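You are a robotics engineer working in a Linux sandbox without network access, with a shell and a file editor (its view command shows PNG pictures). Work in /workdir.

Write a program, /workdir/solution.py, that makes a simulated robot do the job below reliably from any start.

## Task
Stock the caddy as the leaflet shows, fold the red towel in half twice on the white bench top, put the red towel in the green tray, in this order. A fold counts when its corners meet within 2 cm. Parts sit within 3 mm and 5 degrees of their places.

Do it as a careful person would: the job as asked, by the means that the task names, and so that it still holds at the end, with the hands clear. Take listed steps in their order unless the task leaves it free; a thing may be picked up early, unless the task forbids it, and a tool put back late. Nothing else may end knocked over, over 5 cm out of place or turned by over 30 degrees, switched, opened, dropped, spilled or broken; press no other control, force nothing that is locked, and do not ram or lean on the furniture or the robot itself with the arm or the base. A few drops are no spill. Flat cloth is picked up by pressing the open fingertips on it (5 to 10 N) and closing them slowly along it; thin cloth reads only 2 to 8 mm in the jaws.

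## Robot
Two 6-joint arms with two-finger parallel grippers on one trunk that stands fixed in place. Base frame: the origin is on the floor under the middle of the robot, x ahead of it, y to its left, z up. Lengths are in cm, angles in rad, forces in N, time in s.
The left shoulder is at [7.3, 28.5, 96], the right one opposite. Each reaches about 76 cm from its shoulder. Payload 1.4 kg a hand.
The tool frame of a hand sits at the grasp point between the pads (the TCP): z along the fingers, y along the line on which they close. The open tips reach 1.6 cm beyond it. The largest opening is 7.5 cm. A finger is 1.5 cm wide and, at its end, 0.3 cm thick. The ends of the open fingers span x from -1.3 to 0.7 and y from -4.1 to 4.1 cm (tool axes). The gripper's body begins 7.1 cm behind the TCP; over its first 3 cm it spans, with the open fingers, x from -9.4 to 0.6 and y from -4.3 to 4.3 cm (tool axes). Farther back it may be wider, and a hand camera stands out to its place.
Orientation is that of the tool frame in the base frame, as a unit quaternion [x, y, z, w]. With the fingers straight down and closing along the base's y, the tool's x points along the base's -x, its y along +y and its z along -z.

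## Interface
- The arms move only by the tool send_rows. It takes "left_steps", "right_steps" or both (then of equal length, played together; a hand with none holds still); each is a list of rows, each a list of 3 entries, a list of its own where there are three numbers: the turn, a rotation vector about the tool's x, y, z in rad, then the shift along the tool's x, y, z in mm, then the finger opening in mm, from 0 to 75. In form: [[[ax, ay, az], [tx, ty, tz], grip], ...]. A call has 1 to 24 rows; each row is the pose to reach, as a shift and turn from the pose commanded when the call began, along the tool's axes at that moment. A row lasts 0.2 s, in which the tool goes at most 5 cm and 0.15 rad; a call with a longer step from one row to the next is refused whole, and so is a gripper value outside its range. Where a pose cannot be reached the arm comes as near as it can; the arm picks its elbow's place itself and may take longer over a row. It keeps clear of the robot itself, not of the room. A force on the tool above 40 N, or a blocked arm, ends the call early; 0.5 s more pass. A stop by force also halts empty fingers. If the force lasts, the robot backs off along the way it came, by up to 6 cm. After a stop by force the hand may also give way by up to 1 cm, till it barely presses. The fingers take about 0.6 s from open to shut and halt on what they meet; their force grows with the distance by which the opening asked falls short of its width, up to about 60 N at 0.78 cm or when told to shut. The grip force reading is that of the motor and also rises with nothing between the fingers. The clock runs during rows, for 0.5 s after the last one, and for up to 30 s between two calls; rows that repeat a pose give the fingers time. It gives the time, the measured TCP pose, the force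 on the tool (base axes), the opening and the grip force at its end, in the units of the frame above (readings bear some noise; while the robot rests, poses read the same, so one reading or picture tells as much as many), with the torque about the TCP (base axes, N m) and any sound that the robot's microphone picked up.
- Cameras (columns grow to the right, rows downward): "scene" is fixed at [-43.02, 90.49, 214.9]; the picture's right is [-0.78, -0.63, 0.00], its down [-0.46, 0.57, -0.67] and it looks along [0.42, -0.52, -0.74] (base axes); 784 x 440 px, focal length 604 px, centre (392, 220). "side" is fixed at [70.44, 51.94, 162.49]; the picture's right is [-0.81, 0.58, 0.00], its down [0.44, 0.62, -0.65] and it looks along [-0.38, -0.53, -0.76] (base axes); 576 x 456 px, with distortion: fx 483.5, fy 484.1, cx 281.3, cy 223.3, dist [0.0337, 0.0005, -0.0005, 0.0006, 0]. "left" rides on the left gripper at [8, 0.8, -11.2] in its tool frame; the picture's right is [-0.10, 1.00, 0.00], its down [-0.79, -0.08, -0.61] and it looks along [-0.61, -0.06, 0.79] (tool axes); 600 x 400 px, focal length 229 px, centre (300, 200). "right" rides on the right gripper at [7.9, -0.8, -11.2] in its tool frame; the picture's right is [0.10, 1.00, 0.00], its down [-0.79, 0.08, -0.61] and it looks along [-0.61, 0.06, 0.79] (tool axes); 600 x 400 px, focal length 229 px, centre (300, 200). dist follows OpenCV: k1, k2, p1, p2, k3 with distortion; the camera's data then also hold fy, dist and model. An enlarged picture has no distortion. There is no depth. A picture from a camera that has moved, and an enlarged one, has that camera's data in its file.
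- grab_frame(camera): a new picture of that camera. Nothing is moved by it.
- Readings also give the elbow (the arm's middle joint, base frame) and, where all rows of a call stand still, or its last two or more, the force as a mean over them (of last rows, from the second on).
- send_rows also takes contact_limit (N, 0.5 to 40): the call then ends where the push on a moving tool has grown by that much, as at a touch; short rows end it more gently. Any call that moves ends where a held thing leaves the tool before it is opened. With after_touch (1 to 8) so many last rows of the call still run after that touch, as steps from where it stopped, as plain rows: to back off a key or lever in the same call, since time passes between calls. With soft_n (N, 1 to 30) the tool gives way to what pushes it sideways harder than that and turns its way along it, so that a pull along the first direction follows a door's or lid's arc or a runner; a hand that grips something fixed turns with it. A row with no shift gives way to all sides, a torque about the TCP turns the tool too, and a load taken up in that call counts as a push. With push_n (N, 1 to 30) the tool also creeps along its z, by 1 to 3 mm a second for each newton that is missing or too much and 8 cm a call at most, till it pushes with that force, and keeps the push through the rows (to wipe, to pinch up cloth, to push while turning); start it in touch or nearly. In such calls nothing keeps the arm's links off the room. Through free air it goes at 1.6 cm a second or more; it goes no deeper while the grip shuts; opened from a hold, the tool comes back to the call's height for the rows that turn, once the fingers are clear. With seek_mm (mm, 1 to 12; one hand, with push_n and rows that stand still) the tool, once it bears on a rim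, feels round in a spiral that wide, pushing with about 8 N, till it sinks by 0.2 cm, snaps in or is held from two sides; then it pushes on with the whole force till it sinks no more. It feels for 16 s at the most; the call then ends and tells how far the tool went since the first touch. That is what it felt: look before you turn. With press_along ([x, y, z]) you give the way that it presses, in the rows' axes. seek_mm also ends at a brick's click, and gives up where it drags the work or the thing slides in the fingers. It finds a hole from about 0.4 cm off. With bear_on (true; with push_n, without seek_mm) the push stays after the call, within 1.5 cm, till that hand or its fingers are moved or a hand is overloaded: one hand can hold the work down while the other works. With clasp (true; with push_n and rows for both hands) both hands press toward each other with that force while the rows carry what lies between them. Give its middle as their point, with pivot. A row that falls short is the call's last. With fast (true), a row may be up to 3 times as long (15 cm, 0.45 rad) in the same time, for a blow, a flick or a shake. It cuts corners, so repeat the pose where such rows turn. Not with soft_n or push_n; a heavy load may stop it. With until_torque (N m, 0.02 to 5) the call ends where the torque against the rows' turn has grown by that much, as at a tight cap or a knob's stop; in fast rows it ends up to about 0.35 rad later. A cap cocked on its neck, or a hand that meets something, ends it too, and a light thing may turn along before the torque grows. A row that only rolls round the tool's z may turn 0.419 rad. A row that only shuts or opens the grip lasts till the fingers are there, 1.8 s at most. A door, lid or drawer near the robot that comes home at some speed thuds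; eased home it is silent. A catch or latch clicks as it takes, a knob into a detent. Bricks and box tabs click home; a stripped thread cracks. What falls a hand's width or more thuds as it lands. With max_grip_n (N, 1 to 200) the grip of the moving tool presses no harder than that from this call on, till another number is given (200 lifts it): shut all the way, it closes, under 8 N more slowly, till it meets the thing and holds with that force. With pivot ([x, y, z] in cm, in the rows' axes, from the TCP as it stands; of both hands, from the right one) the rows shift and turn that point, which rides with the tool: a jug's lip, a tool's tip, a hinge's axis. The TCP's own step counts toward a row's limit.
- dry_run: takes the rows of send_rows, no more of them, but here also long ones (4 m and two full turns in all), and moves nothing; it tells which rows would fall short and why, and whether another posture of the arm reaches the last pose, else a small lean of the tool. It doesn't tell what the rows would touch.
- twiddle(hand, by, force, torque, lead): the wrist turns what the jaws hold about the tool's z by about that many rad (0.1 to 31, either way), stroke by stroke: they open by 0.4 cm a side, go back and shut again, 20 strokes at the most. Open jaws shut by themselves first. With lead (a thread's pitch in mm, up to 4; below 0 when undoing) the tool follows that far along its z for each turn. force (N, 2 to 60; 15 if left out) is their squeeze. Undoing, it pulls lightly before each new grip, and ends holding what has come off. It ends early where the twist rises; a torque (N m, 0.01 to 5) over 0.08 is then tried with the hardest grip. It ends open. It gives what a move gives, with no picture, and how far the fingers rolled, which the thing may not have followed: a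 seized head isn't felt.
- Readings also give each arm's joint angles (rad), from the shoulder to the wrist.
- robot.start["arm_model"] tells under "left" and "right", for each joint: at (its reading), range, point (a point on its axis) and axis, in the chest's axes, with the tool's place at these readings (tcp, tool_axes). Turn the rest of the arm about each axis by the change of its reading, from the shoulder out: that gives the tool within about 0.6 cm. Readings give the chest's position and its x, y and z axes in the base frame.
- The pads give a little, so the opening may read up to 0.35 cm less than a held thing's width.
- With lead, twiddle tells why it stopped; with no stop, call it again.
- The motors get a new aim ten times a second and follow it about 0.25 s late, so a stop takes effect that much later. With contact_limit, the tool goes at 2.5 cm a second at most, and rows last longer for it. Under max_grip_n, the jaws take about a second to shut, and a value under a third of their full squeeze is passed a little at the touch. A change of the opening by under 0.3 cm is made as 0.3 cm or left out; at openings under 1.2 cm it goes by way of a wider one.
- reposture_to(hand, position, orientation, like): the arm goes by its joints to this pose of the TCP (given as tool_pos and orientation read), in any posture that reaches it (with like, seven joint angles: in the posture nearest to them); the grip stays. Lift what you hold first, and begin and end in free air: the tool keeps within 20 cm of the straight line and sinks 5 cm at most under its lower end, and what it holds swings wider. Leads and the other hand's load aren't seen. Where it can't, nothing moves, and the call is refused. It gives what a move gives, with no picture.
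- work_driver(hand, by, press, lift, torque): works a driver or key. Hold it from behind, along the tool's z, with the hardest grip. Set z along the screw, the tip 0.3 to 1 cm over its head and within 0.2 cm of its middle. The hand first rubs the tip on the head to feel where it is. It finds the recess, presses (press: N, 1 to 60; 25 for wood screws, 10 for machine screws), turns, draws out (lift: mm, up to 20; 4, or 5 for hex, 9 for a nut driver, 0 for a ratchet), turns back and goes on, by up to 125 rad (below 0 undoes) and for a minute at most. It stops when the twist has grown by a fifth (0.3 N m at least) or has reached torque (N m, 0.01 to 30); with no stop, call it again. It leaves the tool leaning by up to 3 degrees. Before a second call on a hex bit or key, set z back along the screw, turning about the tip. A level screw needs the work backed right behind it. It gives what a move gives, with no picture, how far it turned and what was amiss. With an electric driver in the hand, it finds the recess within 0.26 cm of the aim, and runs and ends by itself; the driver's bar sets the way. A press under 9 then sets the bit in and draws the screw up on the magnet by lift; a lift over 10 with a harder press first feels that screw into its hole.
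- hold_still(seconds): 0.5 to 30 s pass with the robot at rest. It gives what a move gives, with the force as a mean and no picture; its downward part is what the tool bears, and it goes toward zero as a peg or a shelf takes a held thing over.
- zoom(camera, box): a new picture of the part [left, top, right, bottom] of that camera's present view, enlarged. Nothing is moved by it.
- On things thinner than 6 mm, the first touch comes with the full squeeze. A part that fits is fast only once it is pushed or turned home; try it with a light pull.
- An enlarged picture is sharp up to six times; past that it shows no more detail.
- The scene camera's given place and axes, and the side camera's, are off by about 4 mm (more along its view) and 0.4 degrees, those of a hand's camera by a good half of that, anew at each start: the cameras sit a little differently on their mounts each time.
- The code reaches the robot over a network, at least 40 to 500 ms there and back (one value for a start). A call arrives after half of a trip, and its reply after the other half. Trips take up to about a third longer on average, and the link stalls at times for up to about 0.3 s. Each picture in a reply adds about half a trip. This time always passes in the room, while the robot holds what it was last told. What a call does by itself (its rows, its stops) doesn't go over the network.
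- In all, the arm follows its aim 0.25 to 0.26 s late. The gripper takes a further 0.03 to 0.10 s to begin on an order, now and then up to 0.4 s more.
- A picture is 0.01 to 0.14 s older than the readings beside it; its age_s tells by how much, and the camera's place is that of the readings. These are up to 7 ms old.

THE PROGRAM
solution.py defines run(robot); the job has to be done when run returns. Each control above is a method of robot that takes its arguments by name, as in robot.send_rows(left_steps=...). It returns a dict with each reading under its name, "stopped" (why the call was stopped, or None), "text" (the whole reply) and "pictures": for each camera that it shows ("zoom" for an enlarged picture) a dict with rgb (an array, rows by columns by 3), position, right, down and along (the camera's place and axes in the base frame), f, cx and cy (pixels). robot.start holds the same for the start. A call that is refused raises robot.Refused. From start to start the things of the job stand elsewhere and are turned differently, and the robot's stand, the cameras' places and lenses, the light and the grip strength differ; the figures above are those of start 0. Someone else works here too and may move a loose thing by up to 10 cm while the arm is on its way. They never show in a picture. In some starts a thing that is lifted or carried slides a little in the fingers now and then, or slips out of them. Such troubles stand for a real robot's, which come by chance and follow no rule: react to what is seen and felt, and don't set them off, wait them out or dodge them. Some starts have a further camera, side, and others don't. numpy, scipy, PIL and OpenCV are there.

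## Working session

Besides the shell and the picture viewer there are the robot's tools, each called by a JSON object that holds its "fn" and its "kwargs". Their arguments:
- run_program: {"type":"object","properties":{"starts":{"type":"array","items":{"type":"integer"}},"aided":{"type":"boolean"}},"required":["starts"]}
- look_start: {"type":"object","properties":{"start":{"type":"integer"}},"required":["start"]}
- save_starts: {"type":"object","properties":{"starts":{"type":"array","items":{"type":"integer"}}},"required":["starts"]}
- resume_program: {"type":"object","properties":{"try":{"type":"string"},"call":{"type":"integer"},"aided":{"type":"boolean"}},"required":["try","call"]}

Start 0 reads:
t: 0.0
left_tool_pos: [27.31, -1.17, 96.43]
left_orientation: [0.002, 1.0, 0.0, 0.003]
left_ft_force: [-0.5, 0.7, 0.0]
left_moment: [-0.01, -0.01, 0.01]
left_width: 7.49
left_gripper_force: 0.0
left_joint angles: [0.883, 0.522, 0.0, 1.225, 1.391, 1.574, 0.88]
left_elbow: [15.61, 18.31, 118.91]
right_tool_pos: [18.55, -63.09, 96.37]
right_orientation: [0.002, 1.0, -0.006, -0.005]
right_ft_force: [-0.8, 0.0, -1.2]
right_moment: [-0.02, -0.01, 0.0]
right_width: 7.49
right_gripper_force: 0.1
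right_joint angles: [-1.091, 0.38, 0.0, 1.436, 1.318, 1.585, -1.087]
right_elbow: [11.38, -40.51, 120.51]
chest position: [0.01, 0.01, 96.01]
chest axes: [[1.0, 0.0, 0.0], [0.0, 1.0, 0.0], [0.0, 0.0, 1.0]]
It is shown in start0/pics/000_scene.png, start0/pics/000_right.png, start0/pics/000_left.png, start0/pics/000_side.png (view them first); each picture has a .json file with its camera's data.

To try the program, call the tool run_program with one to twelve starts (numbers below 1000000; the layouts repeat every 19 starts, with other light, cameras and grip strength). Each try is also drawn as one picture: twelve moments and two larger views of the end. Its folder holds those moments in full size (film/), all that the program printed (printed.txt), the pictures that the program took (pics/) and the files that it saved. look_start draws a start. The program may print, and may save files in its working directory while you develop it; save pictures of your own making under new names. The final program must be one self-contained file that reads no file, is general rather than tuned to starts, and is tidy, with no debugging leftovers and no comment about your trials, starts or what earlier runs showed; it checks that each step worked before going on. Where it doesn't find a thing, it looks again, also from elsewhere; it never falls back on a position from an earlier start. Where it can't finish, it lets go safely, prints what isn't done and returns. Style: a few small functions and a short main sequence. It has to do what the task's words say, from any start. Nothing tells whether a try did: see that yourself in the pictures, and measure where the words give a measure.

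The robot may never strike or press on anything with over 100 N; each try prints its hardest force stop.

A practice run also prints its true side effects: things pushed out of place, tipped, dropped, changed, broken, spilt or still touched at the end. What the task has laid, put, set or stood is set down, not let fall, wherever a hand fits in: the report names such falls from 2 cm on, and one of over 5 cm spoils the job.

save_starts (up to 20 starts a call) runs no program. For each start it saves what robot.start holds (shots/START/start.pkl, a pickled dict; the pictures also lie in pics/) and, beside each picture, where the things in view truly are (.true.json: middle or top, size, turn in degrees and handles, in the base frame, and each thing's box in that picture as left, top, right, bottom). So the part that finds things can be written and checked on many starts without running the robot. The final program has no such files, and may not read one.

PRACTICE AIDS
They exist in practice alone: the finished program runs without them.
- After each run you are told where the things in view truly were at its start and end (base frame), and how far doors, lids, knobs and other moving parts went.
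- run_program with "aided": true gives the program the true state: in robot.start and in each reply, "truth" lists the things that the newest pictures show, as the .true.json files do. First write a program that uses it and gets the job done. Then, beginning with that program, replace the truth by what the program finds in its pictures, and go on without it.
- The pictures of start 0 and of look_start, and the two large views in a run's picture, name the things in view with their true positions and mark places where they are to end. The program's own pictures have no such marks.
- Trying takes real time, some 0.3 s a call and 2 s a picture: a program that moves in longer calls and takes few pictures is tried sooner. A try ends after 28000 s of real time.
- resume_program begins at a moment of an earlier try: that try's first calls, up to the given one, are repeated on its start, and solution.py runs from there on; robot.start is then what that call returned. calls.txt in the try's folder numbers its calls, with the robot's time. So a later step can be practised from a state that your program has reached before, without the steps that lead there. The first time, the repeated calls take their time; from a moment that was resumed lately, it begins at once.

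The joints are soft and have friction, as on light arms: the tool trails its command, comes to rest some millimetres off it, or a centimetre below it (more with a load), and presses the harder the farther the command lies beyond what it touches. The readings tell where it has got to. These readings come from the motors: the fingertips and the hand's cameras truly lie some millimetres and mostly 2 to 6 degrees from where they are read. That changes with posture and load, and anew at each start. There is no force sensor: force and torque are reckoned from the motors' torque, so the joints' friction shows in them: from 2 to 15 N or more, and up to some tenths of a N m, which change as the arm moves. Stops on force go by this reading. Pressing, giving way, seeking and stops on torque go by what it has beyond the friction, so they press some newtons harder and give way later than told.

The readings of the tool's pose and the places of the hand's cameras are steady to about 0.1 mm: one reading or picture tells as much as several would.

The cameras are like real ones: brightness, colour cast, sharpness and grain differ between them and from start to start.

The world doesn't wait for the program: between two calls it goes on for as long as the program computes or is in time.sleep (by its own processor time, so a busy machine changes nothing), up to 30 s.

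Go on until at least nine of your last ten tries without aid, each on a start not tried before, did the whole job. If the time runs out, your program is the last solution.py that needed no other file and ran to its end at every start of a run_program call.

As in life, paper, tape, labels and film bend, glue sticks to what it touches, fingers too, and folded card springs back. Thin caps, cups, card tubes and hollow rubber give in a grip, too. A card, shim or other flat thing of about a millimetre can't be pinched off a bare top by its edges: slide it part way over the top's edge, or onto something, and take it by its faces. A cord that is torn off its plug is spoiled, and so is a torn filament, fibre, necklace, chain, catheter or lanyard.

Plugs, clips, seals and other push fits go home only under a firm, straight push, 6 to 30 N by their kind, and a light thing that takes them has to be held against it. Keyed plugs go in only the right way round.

```bash
cd /workdir; ls -laR . | head -50; for f in start0/pics/*.json; do echo $f; cat $f; echo; done; nproc; free -g; python3 -V; pip list 2>/dev/null
```

```text
.:
total 16
drwxr-xr-x  4 agent agent 4096 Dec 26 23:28 .
drwxr-xr-x 22 root  root  4096 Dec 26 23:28 ..
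drwxr-xr-x  2 agent agent 4096 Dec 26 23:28 pics
drwxr-xr-x  3 agent agent 4096 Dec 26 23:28 start0

./pics:
total 8
drwxr-xr-x 2 agent agent 4096 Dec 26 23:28 .
drwxr-xr-x 4 agent agent 4096 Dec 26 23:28 ..

./start0:
total 12
drwxr-xr-x 3 agent agent 4096 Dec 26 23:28 .
drwxr-xr-x 4 agent agent 4096 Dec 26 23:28 ..
drwxr-xr-x 2 agent agent 4096 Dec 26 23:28 pics

./start0/pics:
total 1516
drwxr-xr-x 2 agent agent   4096 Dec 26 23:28 .
drwxr-xr-x 3 agent agent   4096 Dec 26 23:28 ..
-rw-r--r-- 1 agent agent    194 Jan  1  1970 000_left.json
-rw-r--r-- 1 agent agent 306893 Jan  1  1970 000_left.png
-rw-r--r-- 1 agent agent    197 Jan  1  1970 000_right.json
-rw-r--r-- 1 agent agent 323079 Jan  1  1970 000_right.png
-rw-r--r-- 1 agent agent    197 Jan  1  1970 000_scene.json
-rw-r--r-- 1 agent agent 515424 Jan  1  1970 000_scene.png
-rw-r--r-- 1 agent agent    272 Jan  1  1970 000_side.json
-rw-r--r-- 1 agent agent 378234 Jan  1  1970 000_side.png
start0/pics/000_left.json
{"position": [19.3, -0.28, 107.67], "right": [0.1029, 0.9947, 0.0003], "down": [0.7844, -0.0814, 0.6148], "along": [0.6116, -0.063, -0.7887], "f": 229.0, "cx": 300.0, "cy": 200.0, "age_s": 0.13}
start0/pics/000_right.json
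{"position": [10.61, -63.63, 107.61], "right": [-0.0924, 0.9957, -0.0119], "down": [0.7942, 0.0809, 0.6023], "along": [0.6006, 0.0462, -0.7982], "f": 229.0, "cx": 300.0, "cy": 200.0, "age_s": 0.12}
start0/pics/000_scene.json
{"position": [-43.02, 90.49, 214.9], "right": [-0.7775, -0.6289, 0.0], "down": [-0.4641, 0.5738, -0.6749], "along": [0.4244, -0.5247, -0.7379], "f": 604.4, "cx": 392.0, "cy": 220.0, "age_s": 0.104}
start0/pics/000_side.json
{"position": [70.44, 51.94, 162.49], "right": [-0.814, 0.5808, 0.0], "down": [0.4409, 0.6179, -0.651], "along": [-0.3781, -0.5299, -0.7591], "f": 483.5, "cx": 281.3, "cy": 223.3, "fy": 484.1, "dist": [0.0337, 0.0005, -0.0005, 0.0006, 0], "model": "radial", "age_s": 0.105}
2
               total        used        free      shared  buff/cache   available
Mem:               3           0           3           0           0           3
Swap:              0           0           0
Python 3.13.15
```

View /workdir/start0/pics/000_scene.png

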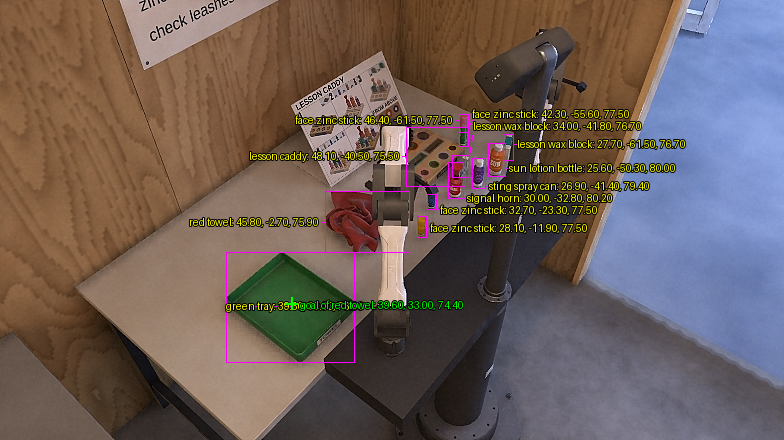

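View /workdir/start0/pics/000_side.png

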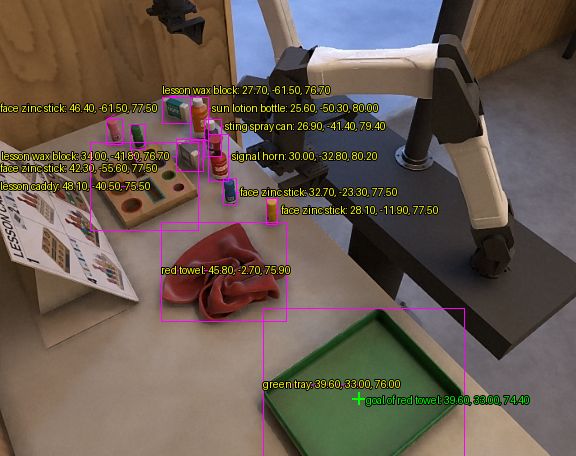

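View /workdir/start0/pics/000_left.png

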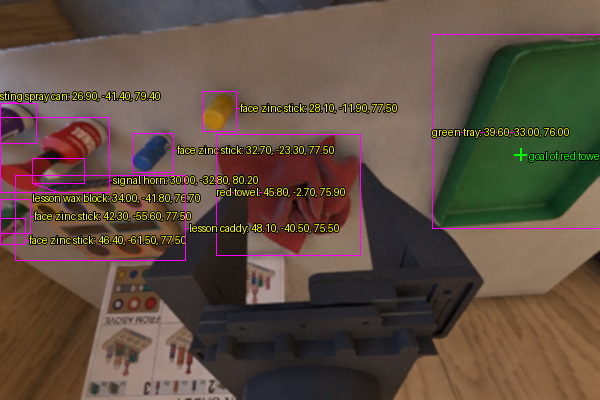

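View /workdir/start0/pics/000_right.png

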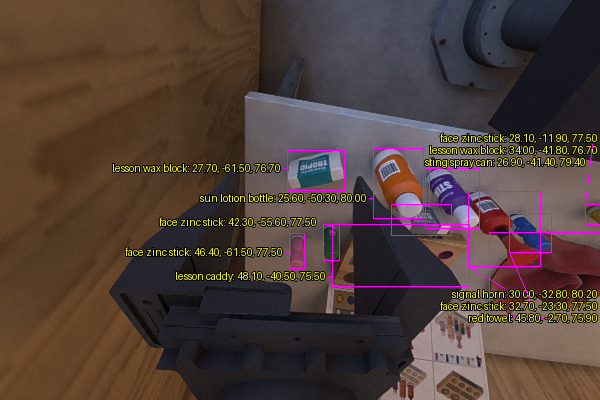

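{"fn": "save_starts", "kwargs": {"starts": [0,1,2,3,4,5,6,7,8,9,10,11,12,13,14,15,16,17,18]}}

```text
shots/0: start.pkl, pics/000_scene.true.json, pics/000_right.true.json, pics/000_left.true.json, pics/000_side.true.json
shots/1: start.pkl, pics/000_scene.true.json, pics/000_right.true.json, pics/000_left.true.json, pics/000_side.true.json
shots/2: start.pkl, pics/000_scene.true.json, pics/000_right.true.json, pics/000_left.true.json, pics/000_side.true.json
shots/3: start.pkl, pics/000_scene.true.json, pics/000_right.true.json, pics/000_left.true.json, pics/000_side.true.json
shots/4: start.pkl, pics/000_scene.true.json, pics/000_right.true.json, pics/000_left.true.json, pics/000_side.true.json
shots/5: start.pkl, pics/000_scene.true.json, pics/000_right.true.json, pics/000_left.true.json, pics/000_side.true.json
shots/6: start.pkl, pics/000_scene.true.json, pics/000_right.true.json, pics/000_left.true.json, pics/000_side.true.json
shots/7: start.pkl, pics/000_scene.true.json, pics/000_right.true.json, pics/000_left.true.json, pics/000_side.true.json
shots/8: start.pkl, pics/000_scene.true.json, pics/000_right.true.json, pics/000_left.true.json, pics/000_side.true.json
shots/9: start.pkl, pics/000_scene.true.json, pics/000_right.true.json, pics/000_left.true.json, pics/000_side.true.json
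shots/10: start.pkl, pics/000_scene.true.json, pics/000_right.true.json, pics/000_left.true.json, pics/000_side.true.json
shots/11: start.pkl, pics/000_scene.true.json, pics/000_right.true.json, pics/000_left.true.json, pics/000_side.true.json
shots/12: start.pkl, pics/000_scene.true.json, pics/000_right.true.json, pics/000_left.true.json, pics/000_side.true.json
shots/13: start.pkl, pics/000_scene.true.json, pics/000_right.true.json, pics/000_left.true.json, pics/000_side.true.json
shots/14: start.pkl, pics/000_scene.true.json, pics/000_right.true.json, pics/000_left.true.json, pics/000_side.true.json
shots/15: start.pkl, pics/000_scene.true.json, pics/000_right.true.json, pics/000_left.true.json, pics/000_side.true.json
shots/16: start.pkl, pics/000_scene.true.json, pics/000_right.true.json, pics/000_left.true.json, pics/000_side.true.json
shots/17: start.pkl, pics/000_scene.true.json, pics/000_right.true.json, pics/000_left.true.json, pics/000_side.true.json
shots/18: start.pkl, pics/000_scene.true.json, pics/000_right.true.json, pics/000_left.true.json, pics/000_side.true.json
```

```bash
cd /workdir; ls shots/0 shots/0/pics; cat shots/0/pics/000_scene.true.json; python3 -c "
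import pickle,numpy as np
d=pickle.load(open('shots/0/start.pkl','rb'))
for k,v in d.items():
    if k=='pictures':
        for c,p in v.items(): print(c,{a:(b.shape if a=='rgb' else b) for a,b in p.items()})
    else: print(k,v)
import scipy,cv2,PIL
print(np.__version__,scipy.__version__,cv2.__version__,PIL.__version__)
"; python3 -c "help('modules')" 2>/dev/null | tail -80; which gcc g++ cc clang
```

```text
shots/0:
pics
start.pkl

shots/0/pics:
000_left.json
000_left.png
000_left.true.json
000_right.json
000_right.png
000_right.true.json
000_scene.json
000_scene.png
000_scene.true.json
000_side.json
000_side.png
000_side.true.json
{"time_s": 0.0, "things": [{"name": "signal horn", "centre": [30.0, -32.8, 80.2], "size": [4.0, 4.0, 12.5], "yaw": 179.0, "tilt": 0, "foot_top_z": [74.0, 86.5], "box": [448, 162, 463, 198]}, {"name": "sun lotion bottle", "centre": [25.6, -50.3, 80.0], "size": [4.5, 4.5, 12.0], "yaw": -160.0, "tilt": 0, "foot_top_z": [74.0, 86.0], "box": [488, 143, 505, 176]}, {"name": "sting spray can", "centre": [26.9, -41.4, 79.4], "size": [3.5, 3.5, 10.9], "yaw": -7.0, "tilt": 0, "foot_top_z": [74.0, 84.9], "box": [472, 158, 485, 188]}, {"name": "lesson wax block", "centre": [27.7, -61.5, 76.7], "size": [8.2, 2.2, 5.5], "yaw": -65.0, "tilt": 0, "foot_top_z": [74.0, 79.5], "box": [503, 134, 513, 160]}, {"name": "lesson wax block", "centre": [34.0, -41.8, 76.7], "size": [8.2, 2.2, 5.5], "yaw": 98.0, "tilt": 0, "foot_top_z": [74.0, 79.5], "box": [452, 155, 469, 177]}, {"name": "face zinc stick", "centre": [46.4, -61.5, 77.5], "size": [2.6, 2.6, 7.1], "yaw": 45.0, "tilt": 0, "foot_top_z": [74.0, 81.1], "box": [459, 114, 468, 132]}, {"name": "face zinc stick", "centre": [42.3, -55.6, 77.5], "size": [2.6, 2.6, 7.1], "yaw": -101.0, "tilt": 0, "foot_top_z": [74.0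, 81.1], "box": [459, 127, 468, 146]}, {"name": "face zinc stick", "centre": [32.7, -23.3, 77.5], "size": [2.6, 2.6, 7.1], "yaw": 30.0, "tilt": 0, "foot_top_z": [74.0, 81.1], "box": [427, 194, 436, 209]}, {"name": "face zinc stick", "centre": [28.1, -11.9, 77.5], "size": [2.6, 2.6, 7.1], "yaw": -30.0, "tilt": 0, "foot_top_z": [74.0, 81.1], "box": [417, 216, 426, 237]}, {"name": "red towel", "centre": [45.8, -2.7, 75.9], "corners": [[34.5, 2.8, 74.3], [35.0, -15.9, 74.3], [56.1, -11.5, 75.5], [54.1, 3.3, 76.1]], "top_z": 79.5, "own_corners": [[34.5, 2.8, 74.3], [49.3, 1.8, 74.3], [60.0, -5.6, 77.5], [35.0, -15.9, 74.3]], "lies_open": 0.35, "box": [325, 191, 409, 252]}, {"name": "white bench top", "top": [56.6, -3.0, 74.0], "size": [138.0, 72.0], "yaw": -90.0}, {"name": "green tray", "top": [39.6, 33.0, 74.4], "size": [21.0, 28.0], "yaw": -90.0}, {"name": "green tray", "centre": [39.6, 33.0, 76.0], "size": [22.0, 29.0, 4.0], "yaw": -90.0, "tilt": 0, "foot_top_z": [74.0, 78.0], "box": [226, 252, 354, 362]}, {"name": "lesson caddy", "centre": [48.1, -40.5, 75.5], "size": [22.0, 19.0, 3.0], "yaw": -90.0, "tilt": 0, "foot_top_z": [74.0, 77.0], "box": [406, 127, 465, 186]}]}stopped None
text t: 0.0
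left_tool_pos: [27.31, -1.17, 96.43]
left_orientation: [0.002, 1.0, 0.0, 0.003]
left_ft_force: [-0.5, 0.7, 0.0]
left_moment: [-0.01, -0.01, 0.01]
left_width: 7.49
left_gripper_force: 0.0
left_joint angles: [0.883, 0.522, 0.0, 1.225, 1.391, 1.574, 0.88]
left_elbow: [15.61, 18.31, 118.91]
right_tool_pos: [18.55, -63.09, 96.37]
right_orientation: [0.002, 1.0, -0.006, -0.005]
right_ft_force: [-0.8, 0.0, -1.2]
right_moment: [-0.02, -0.01, 0.0]
right_width: 7.49
right_gripper_force: 0.1
right_joint angles: [-1.091, 0.38, 0.0, 1.436, 1.318, 1.585, -1.087]
right_elbow: [11.38, -40.51, 120.51]
chest position: [0.01, 0.01, 96.01]
chest axes: [[1.0, 0.0, 0.0], [0.0, 1.0, 0.0], [0.0, 0.0, 1.0]]
t 0.0
left_tool_pos [27.31, -1.17, 96.43]
left_orientation [0.002, 1.0, 0.0, 0.003]
left_ft_force [-0.5, 0.7, 0.0]
left_moment [-0.01, -0.01, 0.01]
left_width 7.49
left_gripper_force 0.0
left_joint angles [0.883, 0.522, 0.0, 1.225, 1.391, 1.574, 0.88]
left_elbow [15.61, 18.31, 118.91]
right_tool_pos [18.55, -63.09, 96.37]
right_orientation [0.002, 1.0, -0.006, -0.005]
right_ft_force [-0.8, 0.0, -1.2]
right_moment [-0.02, -0.01, 0.0]
right_width 7.49
right_gripper_force 0.1
right_joint angles [-1.091, 0.38, 0.0, 1.436, 1.318, 1.585, -1.087]
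right_elbow [11.38, -40.51, 120.51]
chest position [0.01, 0.01, 96.01]
chest axes [[1.0, 0.0, 0.0], [0.0, 1.0, 0.0], [0.0, 0.0, 1.0]]
scene {'position': array([-43.02,  90.49, 214.9 ]), 'right': array([-0.7775, -0.6289,  0.    ]), 'down': array([-0.4641,  0.5738, -0.6749]), 'along': array([ 0.4244, -0.5247, -0.7379]), 'f': 604.4, 'cx': 392.0, 'cy': 220.0, 'age_s': 0.104, 'rgb': (440, 784, 3)}
right {'position': array([ 10.61, -63.63, 107.61]), 'right': array([-0.0924,  0.9957, -0.0119]), 'down': array([0.7942, 0.0809, 0.6023]), 'along': array([ 0.6006,  0.0462, -0.7982]), 'f': 229.0, 'cx': 300.0, 'cy': 200.0, 'age_s': 0.12, 'rgb': (400, 600, 3)}
left {'position': array([ 19.3 ,  -0.28, 107.67]), 'right': array([1.029e-01, 9.947e-01, 3.000e-04]), 'down': array([ 0.7844, -0.0814,  0.6148]), 'along': array([ 0.6116, -0.063 , -0.7887]), 'f': 229.0, 'cx': 300.0, 'cy': 200.0, 'age_s': 0.13, 'rgb': (400, 600, 3)}
side {'position': array([ 70.44,  51.94, 162.49]), 'right': array([-0.814 ,  0.5808,  0.    ]), 'down': array([ 0.4409,  0.6179, -0.651 ]), 'along': array([-0.3781, -0.5299, -0.7591]), 'f': 483.5, 'cx': 281.3, 'cy': 223.3, 'fy': 484.1, 'dist': array([ 0.0337,  0.0005, -0.0005,  0.0006,  0.    ]), 'model': 'radial', 'age_s': 0.105, 'rgb': (456, 576, 3)}
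arm_model {'left': {'at': [0.88314, 0.52185, 0.0, 1.2254, 1.3912, 1.57499, 0.87982], 'range': [[-2.58309, 3.01942], [-1.53589, 2.05949], [0.0, 0.0], [0.03491, 3.05433], [-1.53589, 1.53589], [0.03491, 3.10669], [-2.05949, 2.05949]], 'point': [[6.0, 30.0, -4.09], [7.27, 28.45, 0.0], [7.27, 28.45, 0.0], [15.62, 18.29, 22.89], [31.6, -1.17, 24.5], [34.12, -4.23, 17.11], [31.64, -1.18, 13.57]], 'axis': [[0.0, 0.0, -1.0], [0.7727, 0.6348, 0.0], [0.0, 0.0, 0.0], [0.7727, 0.6348, 0.0], [0.7727, 0.6348, 0.0], [0.6348, -0.7727, 0.0034], [-0.0054, -0.0001, 1.0]], 'slides': [False, False, False, False, False, False, False], 'tcp': [27.31, -1.17, 0.44], 'tool_axes': [[-1.0, 0.0033, -0.0054], [0.0033, 1.0, 0.0001], [0.0054, 0.0001, -1.0]]}, 'right': {'at': [-1.09135, 0.38048, 0.0, 1.43693, 1.31685, 1.58493, -1.08804], 'range': [[-2.58309, 3.01942], [-1.53589, 2.05949], [0.0, 0.0], [0.03491, 3.05433], [-1.53589, 1.53589], [0.03491, 3.10669], [-2.05949, 2.05949]], 'point': [[6.0, -30.0, -4.09], [6.92, -31.77, 0.0], [6.92, -31.77, 0.0], [11.45, -40.47, 24.51], [23.08, -62.85, 24.35], [24.93, -66.41, 16.98], [23.07, -62.95, 13.42]], 'axis': [[0.0, 0.0, 1.0], [0.8873, 0.4612, 0.0], [0.0, 0.0, 0.0], [0.8873, 0.4612, 0.0], [0.8873, 0.4612, 0.0], [-0.4612, 0.8873, -0.0073], [-0.0091, -0.013, -0.9999]], 'slides': [False, False, False, False, False, False, False], 'tcp': [18.55, -63.1, 0.36], 'tool_axes': [[-1.0, 0.0035, 0.0091], [0.0034, 0.9999, -0.013], [-0.0091, -0.013, -0.9999]]}}
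2.3.5 1.16.1 4.12.0 12.3.0
__future__          _string             fileinput           resource
__hello__           _strptime           fnmatch             rlcompleter
__phello__          _struct             fractions           robot_link
_abc                _suggestions        fsspec              runpy
_aix_support        _symtable           ftplib              sched
_android_support    _sysconfig          functools           scipy
_apple_support      _sysconfigdata__linux_x86_64-linux-gnu gc                  secrets
_ast                _testbuffer         genericpath         select
_asyncio            _testcapi           getopt              selectors
_bisect             _testclinic         getpass             shelve
_blake2             _testclinic_limited gettext             shlex
_bz2                _testexternalinspection glfw                shutil
_codecs             _testimportmultiple glob                signal
_codecs_cn          _testinternalcapi   graphlib            site
_codecs_hk          _testlimitedcapi    grp                 smtplib
_codecs_iso2022     _testmultiphase     gzip                socket
_codecs_jp          _testsinglephase    hashlib             socketserver
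_codecs_kr          _thread             heapq               sqlite3
_codecs_tw          _threading_local    hmac                sre_compile
_collections        _tokenize           html                sre_constants
_collections_abc    _tracemalloc        http                sre_parse
_colorize           _typing             idlelib             ssl
_compat_pickle      _uuid               imaplib             stat
_compression        _warnings           importlib           statistics
_contextvars        _weakref            importlib_resources string
_csv                _weakrefset         inspect             stringprep
_ctypes             _xxtestfuzz         io                  struct
_ctypes_test        _zoneinfo           ipaddress           subprocess
_curses             abc                 itertools           symtable
_curses_panel       absl                json                sys
_datetime           antigravity         keyword             sysconfig
_dbm                argparse            linecache           syslog
_decimal            array               locale              tabnanny
_elementtree        ast                 logging             tarfile
_functools          asyncio             lzma                tempfile
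_gdbm               atexit              mailbox             termios
_hashlib            base64              marshal             test
_heapq              bdb                 math                textwrap
_imp                binascii            mimetypes           this
_interpchannels     bisect              mmap                threading
_interpqueues       builtins            modulefinder        time
_interpreters       bz2                 mujoco              timeit
_io                 cProfile            multiprocessing     tkinter
_ios_support        calendar            netrc               token
_json               cmath               ntpath              tokenize
_locale             cmd                 nturl2path          tomllib
_lsprof             code                numbers             trace
_lzma               codecs              numpy               traceback
_markupbase         codeop              opcode              tracemalloc
_md5                collections         operator            tty
_multibytecodec     colorsys            optparse            turtle
_multiprocessing    compileall          os                  turtledemo
_opcode             concurrent          pathlib             types
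_opcode_metadata    configparser        pdb                 typing
_operator           contextlib          pickle              typing_extensions
_osx_support        contextvars         pickletools         unicodedata
_pickle             copy                pkgutil             unittest
_posixshmem         copyreg             platform            urllib
_posixsubprocess    csv                 plistlib            uuid
_py_abc             ctypes              poplib              venv
_pydatetime         curses              posix               warnings
_pydecimal          cv2                 posixpath           wave
_pyio               dataclasses         pprint              weakref
_pylong             datetime            profile             webbrowser
_pyrepl             dbm                 pstats              wsgiref
_queue              decimal             pty                 xml
_random             difflib             pwd                 xmlrpc
_sha1               dis                 py_compile          xxlimited
_sha2               doctest             pyclbr              xxlimited_35
_sha3               email               pydoc               xxsubtype
_signal             encodings           pydoc_data          zipapp
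_sitebuiltins       ensurepip           pyexpat             zipfile
_socket             enum                queue               zipimport
_sqlite3            errno               quopri              zipp
_sre                etils               random              zlib
_ssl                faulthandler        re                  zoneinfo

Enter any module name to get more help.  Or, type "modules spam" to search
for modules whose name or summary contain the string "spam".
which: no gcc in (/usr/local/sbin:/usr/local/bin:/usr/sbin:/usr/bin:/sbin:/bin)
which: no g++ in (/usr/local/sbin:/usr/local/bin:/usr/sbin:/usr/bin:/sbin:/bin)
which: no cc in (/usr/local/sbin:/usr/local/bin:/usr/sbin:/usr/bin:/sbin:/bin)
which: no clang in (/usr/local/sbin:/usr/local/bin:/usr/sbin:/usr/bin:/sbin:/bin)
```

```bash
cd /workdir; mkdir -p dev v; cat > dev/util.py <<'E'
import pickle, json, numpy as np, cv2
from PIL import Image
def load(s): return pickle.load(open(f'/workdir/shots/{s}/start.pkl','rb'))
def truth(s,c='scene'): return json.load(open(f'/workdir/shots/{s}/pics/000_{c}.true.json'))['things']
def sheet(ims, cols, path, w=None):
    H=max(i.shape[0] for i in ims); W=max(i.shape[1] for i in ims)
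    rows=(len(ims)+cols-1)//cols
    o=np.zeros((rows*H,cols*W,3),np.uint8)
    for k,i in enumerate(ims):
        if i.ndim==2: i=np.dstack([i]*3)
        r,c=divmod(k,cols); o[r*H:r*H+i.shape[0],c*W:c*W+i.shape[1]]=i
    if w: o=cv2.resize(o,(w,int(o.shape[0]*w/o.shape[1])),interpolation=cv2.INTER_AREA)
    Image.fromarray(o).save(path)
E
cd dev; python3 -c "
from util import *
for s in range(19):
    d=load(s); print('---',s,[ (c,d['pictures'][c]['rgb'].shape[:2]) for c in d['pictures']], d['pictures']['scene']['position'], d['pictures']['scene']['f'], d['pictures'].get('side',{}).get('position'))
    print('  ',d['left_tool_pos'],d['right_tool_pos'],d['chest position'],d['arm_model']['left']['point'][0])
    for t in truth(s):
        print('    ',t['name'],t.get('centre',t.get('top')),t.get('size'),t.get('yaw'),t.get('lies_open',''),t.get('own_corners',''))
" > ../v/all.txt; head -90 ../v/all.txt; python3 -c "
from util import *
ims=[]
for s in range(19):
    i=load(s)['pictures']['scene']['rgb'].copy(); cv2.putText(i,str(s),(5,30),0,1,(255,255,0),2); ims.append(i)
sheet(ims[:6],2,'../v/a.png');sheet(ims[6:12],2,'../v/b.png');sheet(ims[12:],2,'../v/c.png')
"
```

```text
--- 0 [('scene', (440, 784)), ('right', (400, 600)), ('left', (400, 600)), ('side', (456, 576))] [-43.02  90.49 214.9 ] 604.4 [ 70.44  51.94 162.49]
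   [27.31, -1.17, 96.43] [18.55, -63.09, 96.37] [0.01, 0.01, 96.01] [6.0, 30.0, -4.09]
     signal horn [30.0, -32.8, 80.2] [4.0, 4.0, 12.5] 179.0  
     sun lotion bottle [25.6, -50.3, 80.0] [4.5, 4.5, 12.0] -160.0  
     sting spray can [26.9, -41.4, 79.4] [3.5, 3.5, 10.9] -7.0  
     lesson wax block [27.7, -61.5, 76.7] [8.2, 2.2, 5.5] -65.0  
     lesson wax block [34.0, -41.8, 76.7] [8.2, 2.2, 5.5] 98.0  
     face zinc stick [46.4, -61.5, 77.5] [2.6, 2.6, 7.1] 45.0  
     face zinc stick [42.3, -55.6, 77.5] [2.6, 2.6, 7.1] -101.0  
     face zinc stick [32.7, -23.3, 77.5] [2.6, 2.6, 7.1] 30.0  
     face zinc stick [28.1, -11.9, 77.5] [2.6, 2.6, 7.1] -30.0  
     red towel [45.8, -2.7, 75.9] None None 0.35 [[34.5, 2.8, 74.3], [49.3, 1.8, 74.3], [60.0, -5.6, 77.5], [35.0, -15.9, 74.3]]
     white bench top [56.6, -3.0, 74.0] [138.0, 72.0] -90.0  
     green tray [39.6, 33.0, 74.4] [21.0, 28.0] -90.0  
     green tray [39.6, 33.0, 76.0] [22.0, 29.0, 4.0] -90.0  
     lesson caddy [48.1, -40.5, 75.5] [22.0, 19.0, 3.0] -90.0  
--- 1 [('scene', (440, 784)), ('right', (400, 600)), ('left', (400, 600)), ('side', (456, 576))] [-88.48 146.87 225.09] 604.4 [-26.56  77.62 195.58]
   [27.36, 3.56, 96.67] [27.29, -28.55, 96.38] [-0.02, -0.02, 95.99] [6.0, 30.0, -4.09]
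     signal horn [31.9, -45.5, 80.2] [4.0, 4.0, 12.5] -39.0  
     sun lotion bottle [21.0, -13.1, 80.0] [4.5, 4.5, 12.0] 42.0  
     sting spray can [34.0, -18.1, 79.4] [3.5, 3.5, 10.9] -81.0  
     lesson wax block [27.1, -26.3, 76.7] [8.2, 2.2, 5.5] 146.0  
     lesson wax block [41.7, -40.7, 76.7] [8.2, 2.2, 5.5] 179.0  
     face zinc stick [33.5, -11.1, 77.5] [2.6, 2.6, 7.1] -97.0  
     face zinc stick [28.3, -39.0, 77.5] [2.6, 2.6, 7.1] -172.0  
     face zinc stick [27.7, -13.0, 77.5] [2.6, 2.6, 7.1] -64.0  
     face zinc stick [35.7, -31.1, 77.5] [2.6, 2.6, 7.1] -92.0  
     red towel [42.1, 13.9, 75.9] None None 0.35 [[30.0, 15.1, 74.3], [43.8, 19.6, 74.3], [55.7, 18.1, 77.5], [38.6, -2.9, 74.3]]
     white bench top [56.6, 12.0, 74.0] [138.0, 72.0] -90.0  
     green tray [39.6, 48.0, 74.4] [21.0, 28.0] -90.0  
     lesson caddy [48.1, -25.5, 75.5] [22.0, 19.0, 3.0] -90.0  
--- 2 [('scene', (440, 784)), ('right', (400, 600)), ('left', (400, 600)), ('side', (456, 576))] [ 17.34 -50.8  174.2 ] 459.1 [ 29.75  62.09 174.2 ]
   [26.88, 5.15, 96.42] [22.87, -49.58, 100.4] [0.0, 0.0, 95.99] [6.0, 30.0, -4.09]
     signal horn [48.0, -41.0, 80.2] [4.0, 4.0, 12.5] -2.0  
     sun lotion bottle [49.1, -34.8, 80.0] [4.5, 4.5, 12.0] -102.0  
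     sting spray can [47.1, -13.6, 79.4] [3.5, 3.5, 10.9] 85.0  
     lesson wax block [39.2, -48.1, 76.7] [8.2, 2.2, 5.5] -73.0  
     lesson wax block [39.2, -31.9, 76.7] [8.2, 2.2, 5.5] -6.0  
     face zinc stick [62.1, -49.0, 77.5] [2.6, 2.6, 7.1] -98.0  
     face zinc stick [55.6, -39.8, 77.5] [2.6, 2.6, 7.1] -78.0  
     face zinc stick [45.9, -5.2, 77.5] [2.6, 2.6, 7.1] 143.0  
     face zinc stick [49.4, -23.3, 77.5] [2.6, 2.6, 7.1] 12.0  
     red towel [55.2, 14.5, 75.9] None None 0.37 [[46.8, 23.9, 74.3], [59.9, 18.4, 74.3], [68.4, 6.9, 76.8], [41.1, 3.7, 74.3]]
     white bench top [71.6, 12.0, 74.0] [138.0, 72.0] -90.0  
     green tray [54.6, 48.0, 74.4] [21.0, 28.0] -90.0  
--- 3 [('scene', (440, 784)), ('right', (400, 600)), ('left', (400, 600)), ('side', (456, 576))] [ 66.34  67.95 160.03] 409.1 [  6.12  11.93 186.72]
   [27.17, -1.23, 96.41] [18.4, -52.99, 101.88] [0.02, 0.0, 96.01] [6.0, 30.0, -4.09]
     signal horn [55.0, -50.5, 80.2] [4.0, 4.0, 12.5] 82.0  
     sun lotion bottle [29.5, -40.5, 80.0] [4.5, 4.5, 12.0] -66.0  
     sting spray can [45.0, -17.4, 79.4] [3.5, 3.5, 10.9] 161.0  
     lesson wax block [36.3, -56.0, 76.7] [8.2, 2.2, 5.5] -13.0  
     lesson wax block [47.0, -56.2, 76.7] [8.2, 2.2, 5.5] 26.0  
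     face zinc stick [32.8, -22.7, 77.5] [2.6, 2.6, 7.1] 66.0  
     face zinc stick [37.0, -50.9, 77.5] [2.6, 2.6, 7.1] 178.0  
     face zinc stick [39.1, -26.4, 77.5] [2.6, 2.6, 7.1] -71.0  
     face zinc stick [38.3, -15.5, 77.5] [2.6, 2.6, 7.1] -157.0  
     red towel [41.6, 6.2, 75.9] None None 0.35 [[29.4, 6.6, 74.3], [43.1, 11.7, 74.4], [54.7, 11.3, 77.2], [39.2, -10.8, 74.3]]
     white bench top [61.6, 2.0, 74.0] [138.0, 72.0] -90.0  
     green tray [44.6, 38.0, 74.4] [21.0, 28.0] -90.0  
--- 4 [('scene', (440, 784)), ('right', (400, 600)), ('left', (400, 600)), ('side', (456, 576))] [-11.76 -77.29 149.77] 604.4 [ 56.43  75.79 149.77]
   [27.34, -2.3, 96.5] [30.63, -32.87, 96.36] [0.0, 0.01, 95.99] [6.0, 30.0, -4.09]
     signal horn [37.5, -29.0, 80.2] [4.0, 4.0, 12.5] -42.0  
     sun lotion bottle [36.4, -40.8, 80.0] [4.5, 4.5, 12.0] -85.0  
     sting spray can [29.6, -12.5, 79.4] [3.5, 3.5, 10.9] 164.0  
     lesson wax block [28.7, -48.3, 76.7] [8.2, 2.2, 5.5] -90.0  
     lesson wax block [37.2, -52.1, 76.7] [8.2, 2.2, 5.5] -45.0  
     face zinc stick [29.3, -36.3, 77.5] [2.6, 2.6, 7.1] -22.0  
     face zinc stick [34.3, -62.0, 77.5] [2.6, 2.6, 7.1] -163.0  
     face zinc stick [34.5, -21.0, 77.5] [2.6, 2.6, 7.1] 174.0  
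     face zinc stick [30.7, -29.6, 77.5] [2.6, 2.6, 7.1] 35.0  
     red towel [44.9, 2.6, 76.0] None None 0.35 [[33.6, 6.7, 74.3], [48.0, 7.5, 74.3], [59.5, 2.5, 76.8], [36.6, -12.5, 74.3]]
     white bench top [61.6, 2.0, 74.0] [138.0, 72.0] -90.0  
     green tray [44.6, 38.0, 74.4] [21.0, 28.0] -90.0  
     lesson caddy [53.1, -35.5, 75.5] [22.0, 19.0, 3.0] -90.0  
--- 5 [('scene', (440, 784)), ('right', (400, 600)), ('left', (400, 600)), ('side', (456, 576))] [-25.69 -60.95 141.92] 542.1 [ 45.82  88.13 141.91]
   [26.65, 5.84, 96.44] [31.23, -24.25, 99.98] [-0.0, -0.0, 96.01] [6.0, 30.0, -4.09]
     signal horn [38.7, -37.9, 80.2] [4.0, 4.0, 12.5] -164.0  
     sun lotion bottle [38.5, -25.9, 80.0] [4.5, 4.5, 12.0] 5.0  
     sting spray can [44.7, -14.1, 79.4] [3.5, 3.5, 10.9] 69.0  
     lesson wax block [30.8, -43.3, 76.7] [8.2, 2.2, 5.5] 36.0  
     lesson wax block [35.2, -52.4, 76.7] [8.2, 2.2, 5.5] 139.0  
     face zinc stick [49.6, -49.6, 77.5] [2.6, 2.6, 7.1] -108.0  
     face zinc stick [33.3, -15.6, 77.5] [2.6, 2.6, 7.1] -74.0  
     face zinc stick [27.7, -24.2, 77.5] [2.6, 2.6, 7.1] 27.0  
     face zinc stick [32.7, -25.5, 77.5] [2.6, 2.6, 7.1] 79.0  
     red towel [43.8, 1.0, 75.9] None None 0.35 [[32.8, 6.3, 74.3], [47.3, 5.9, 74.3], [58.4, -0.4, 76.7], [34.2, -13.5, 74.3]]
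     white bench top [61.6, 7.0, 74.0] [138.0, 72.0] -90.0  
     green tray [44.6, 43.0, 74.4] [21.0, 28.0] -90.0  
     lesson caddy [53.1, -30.5, 75.5] [22.0, 19.0, 3.0] -90.0  
--- 6 [('scene', (440, 784)), ('right', (400, 600)), ('left', (400, 600)), ('side', (456, 576))] [ 73.01 -51.39 172.33] 341.1 [-47.57 106.77 206.96]
```

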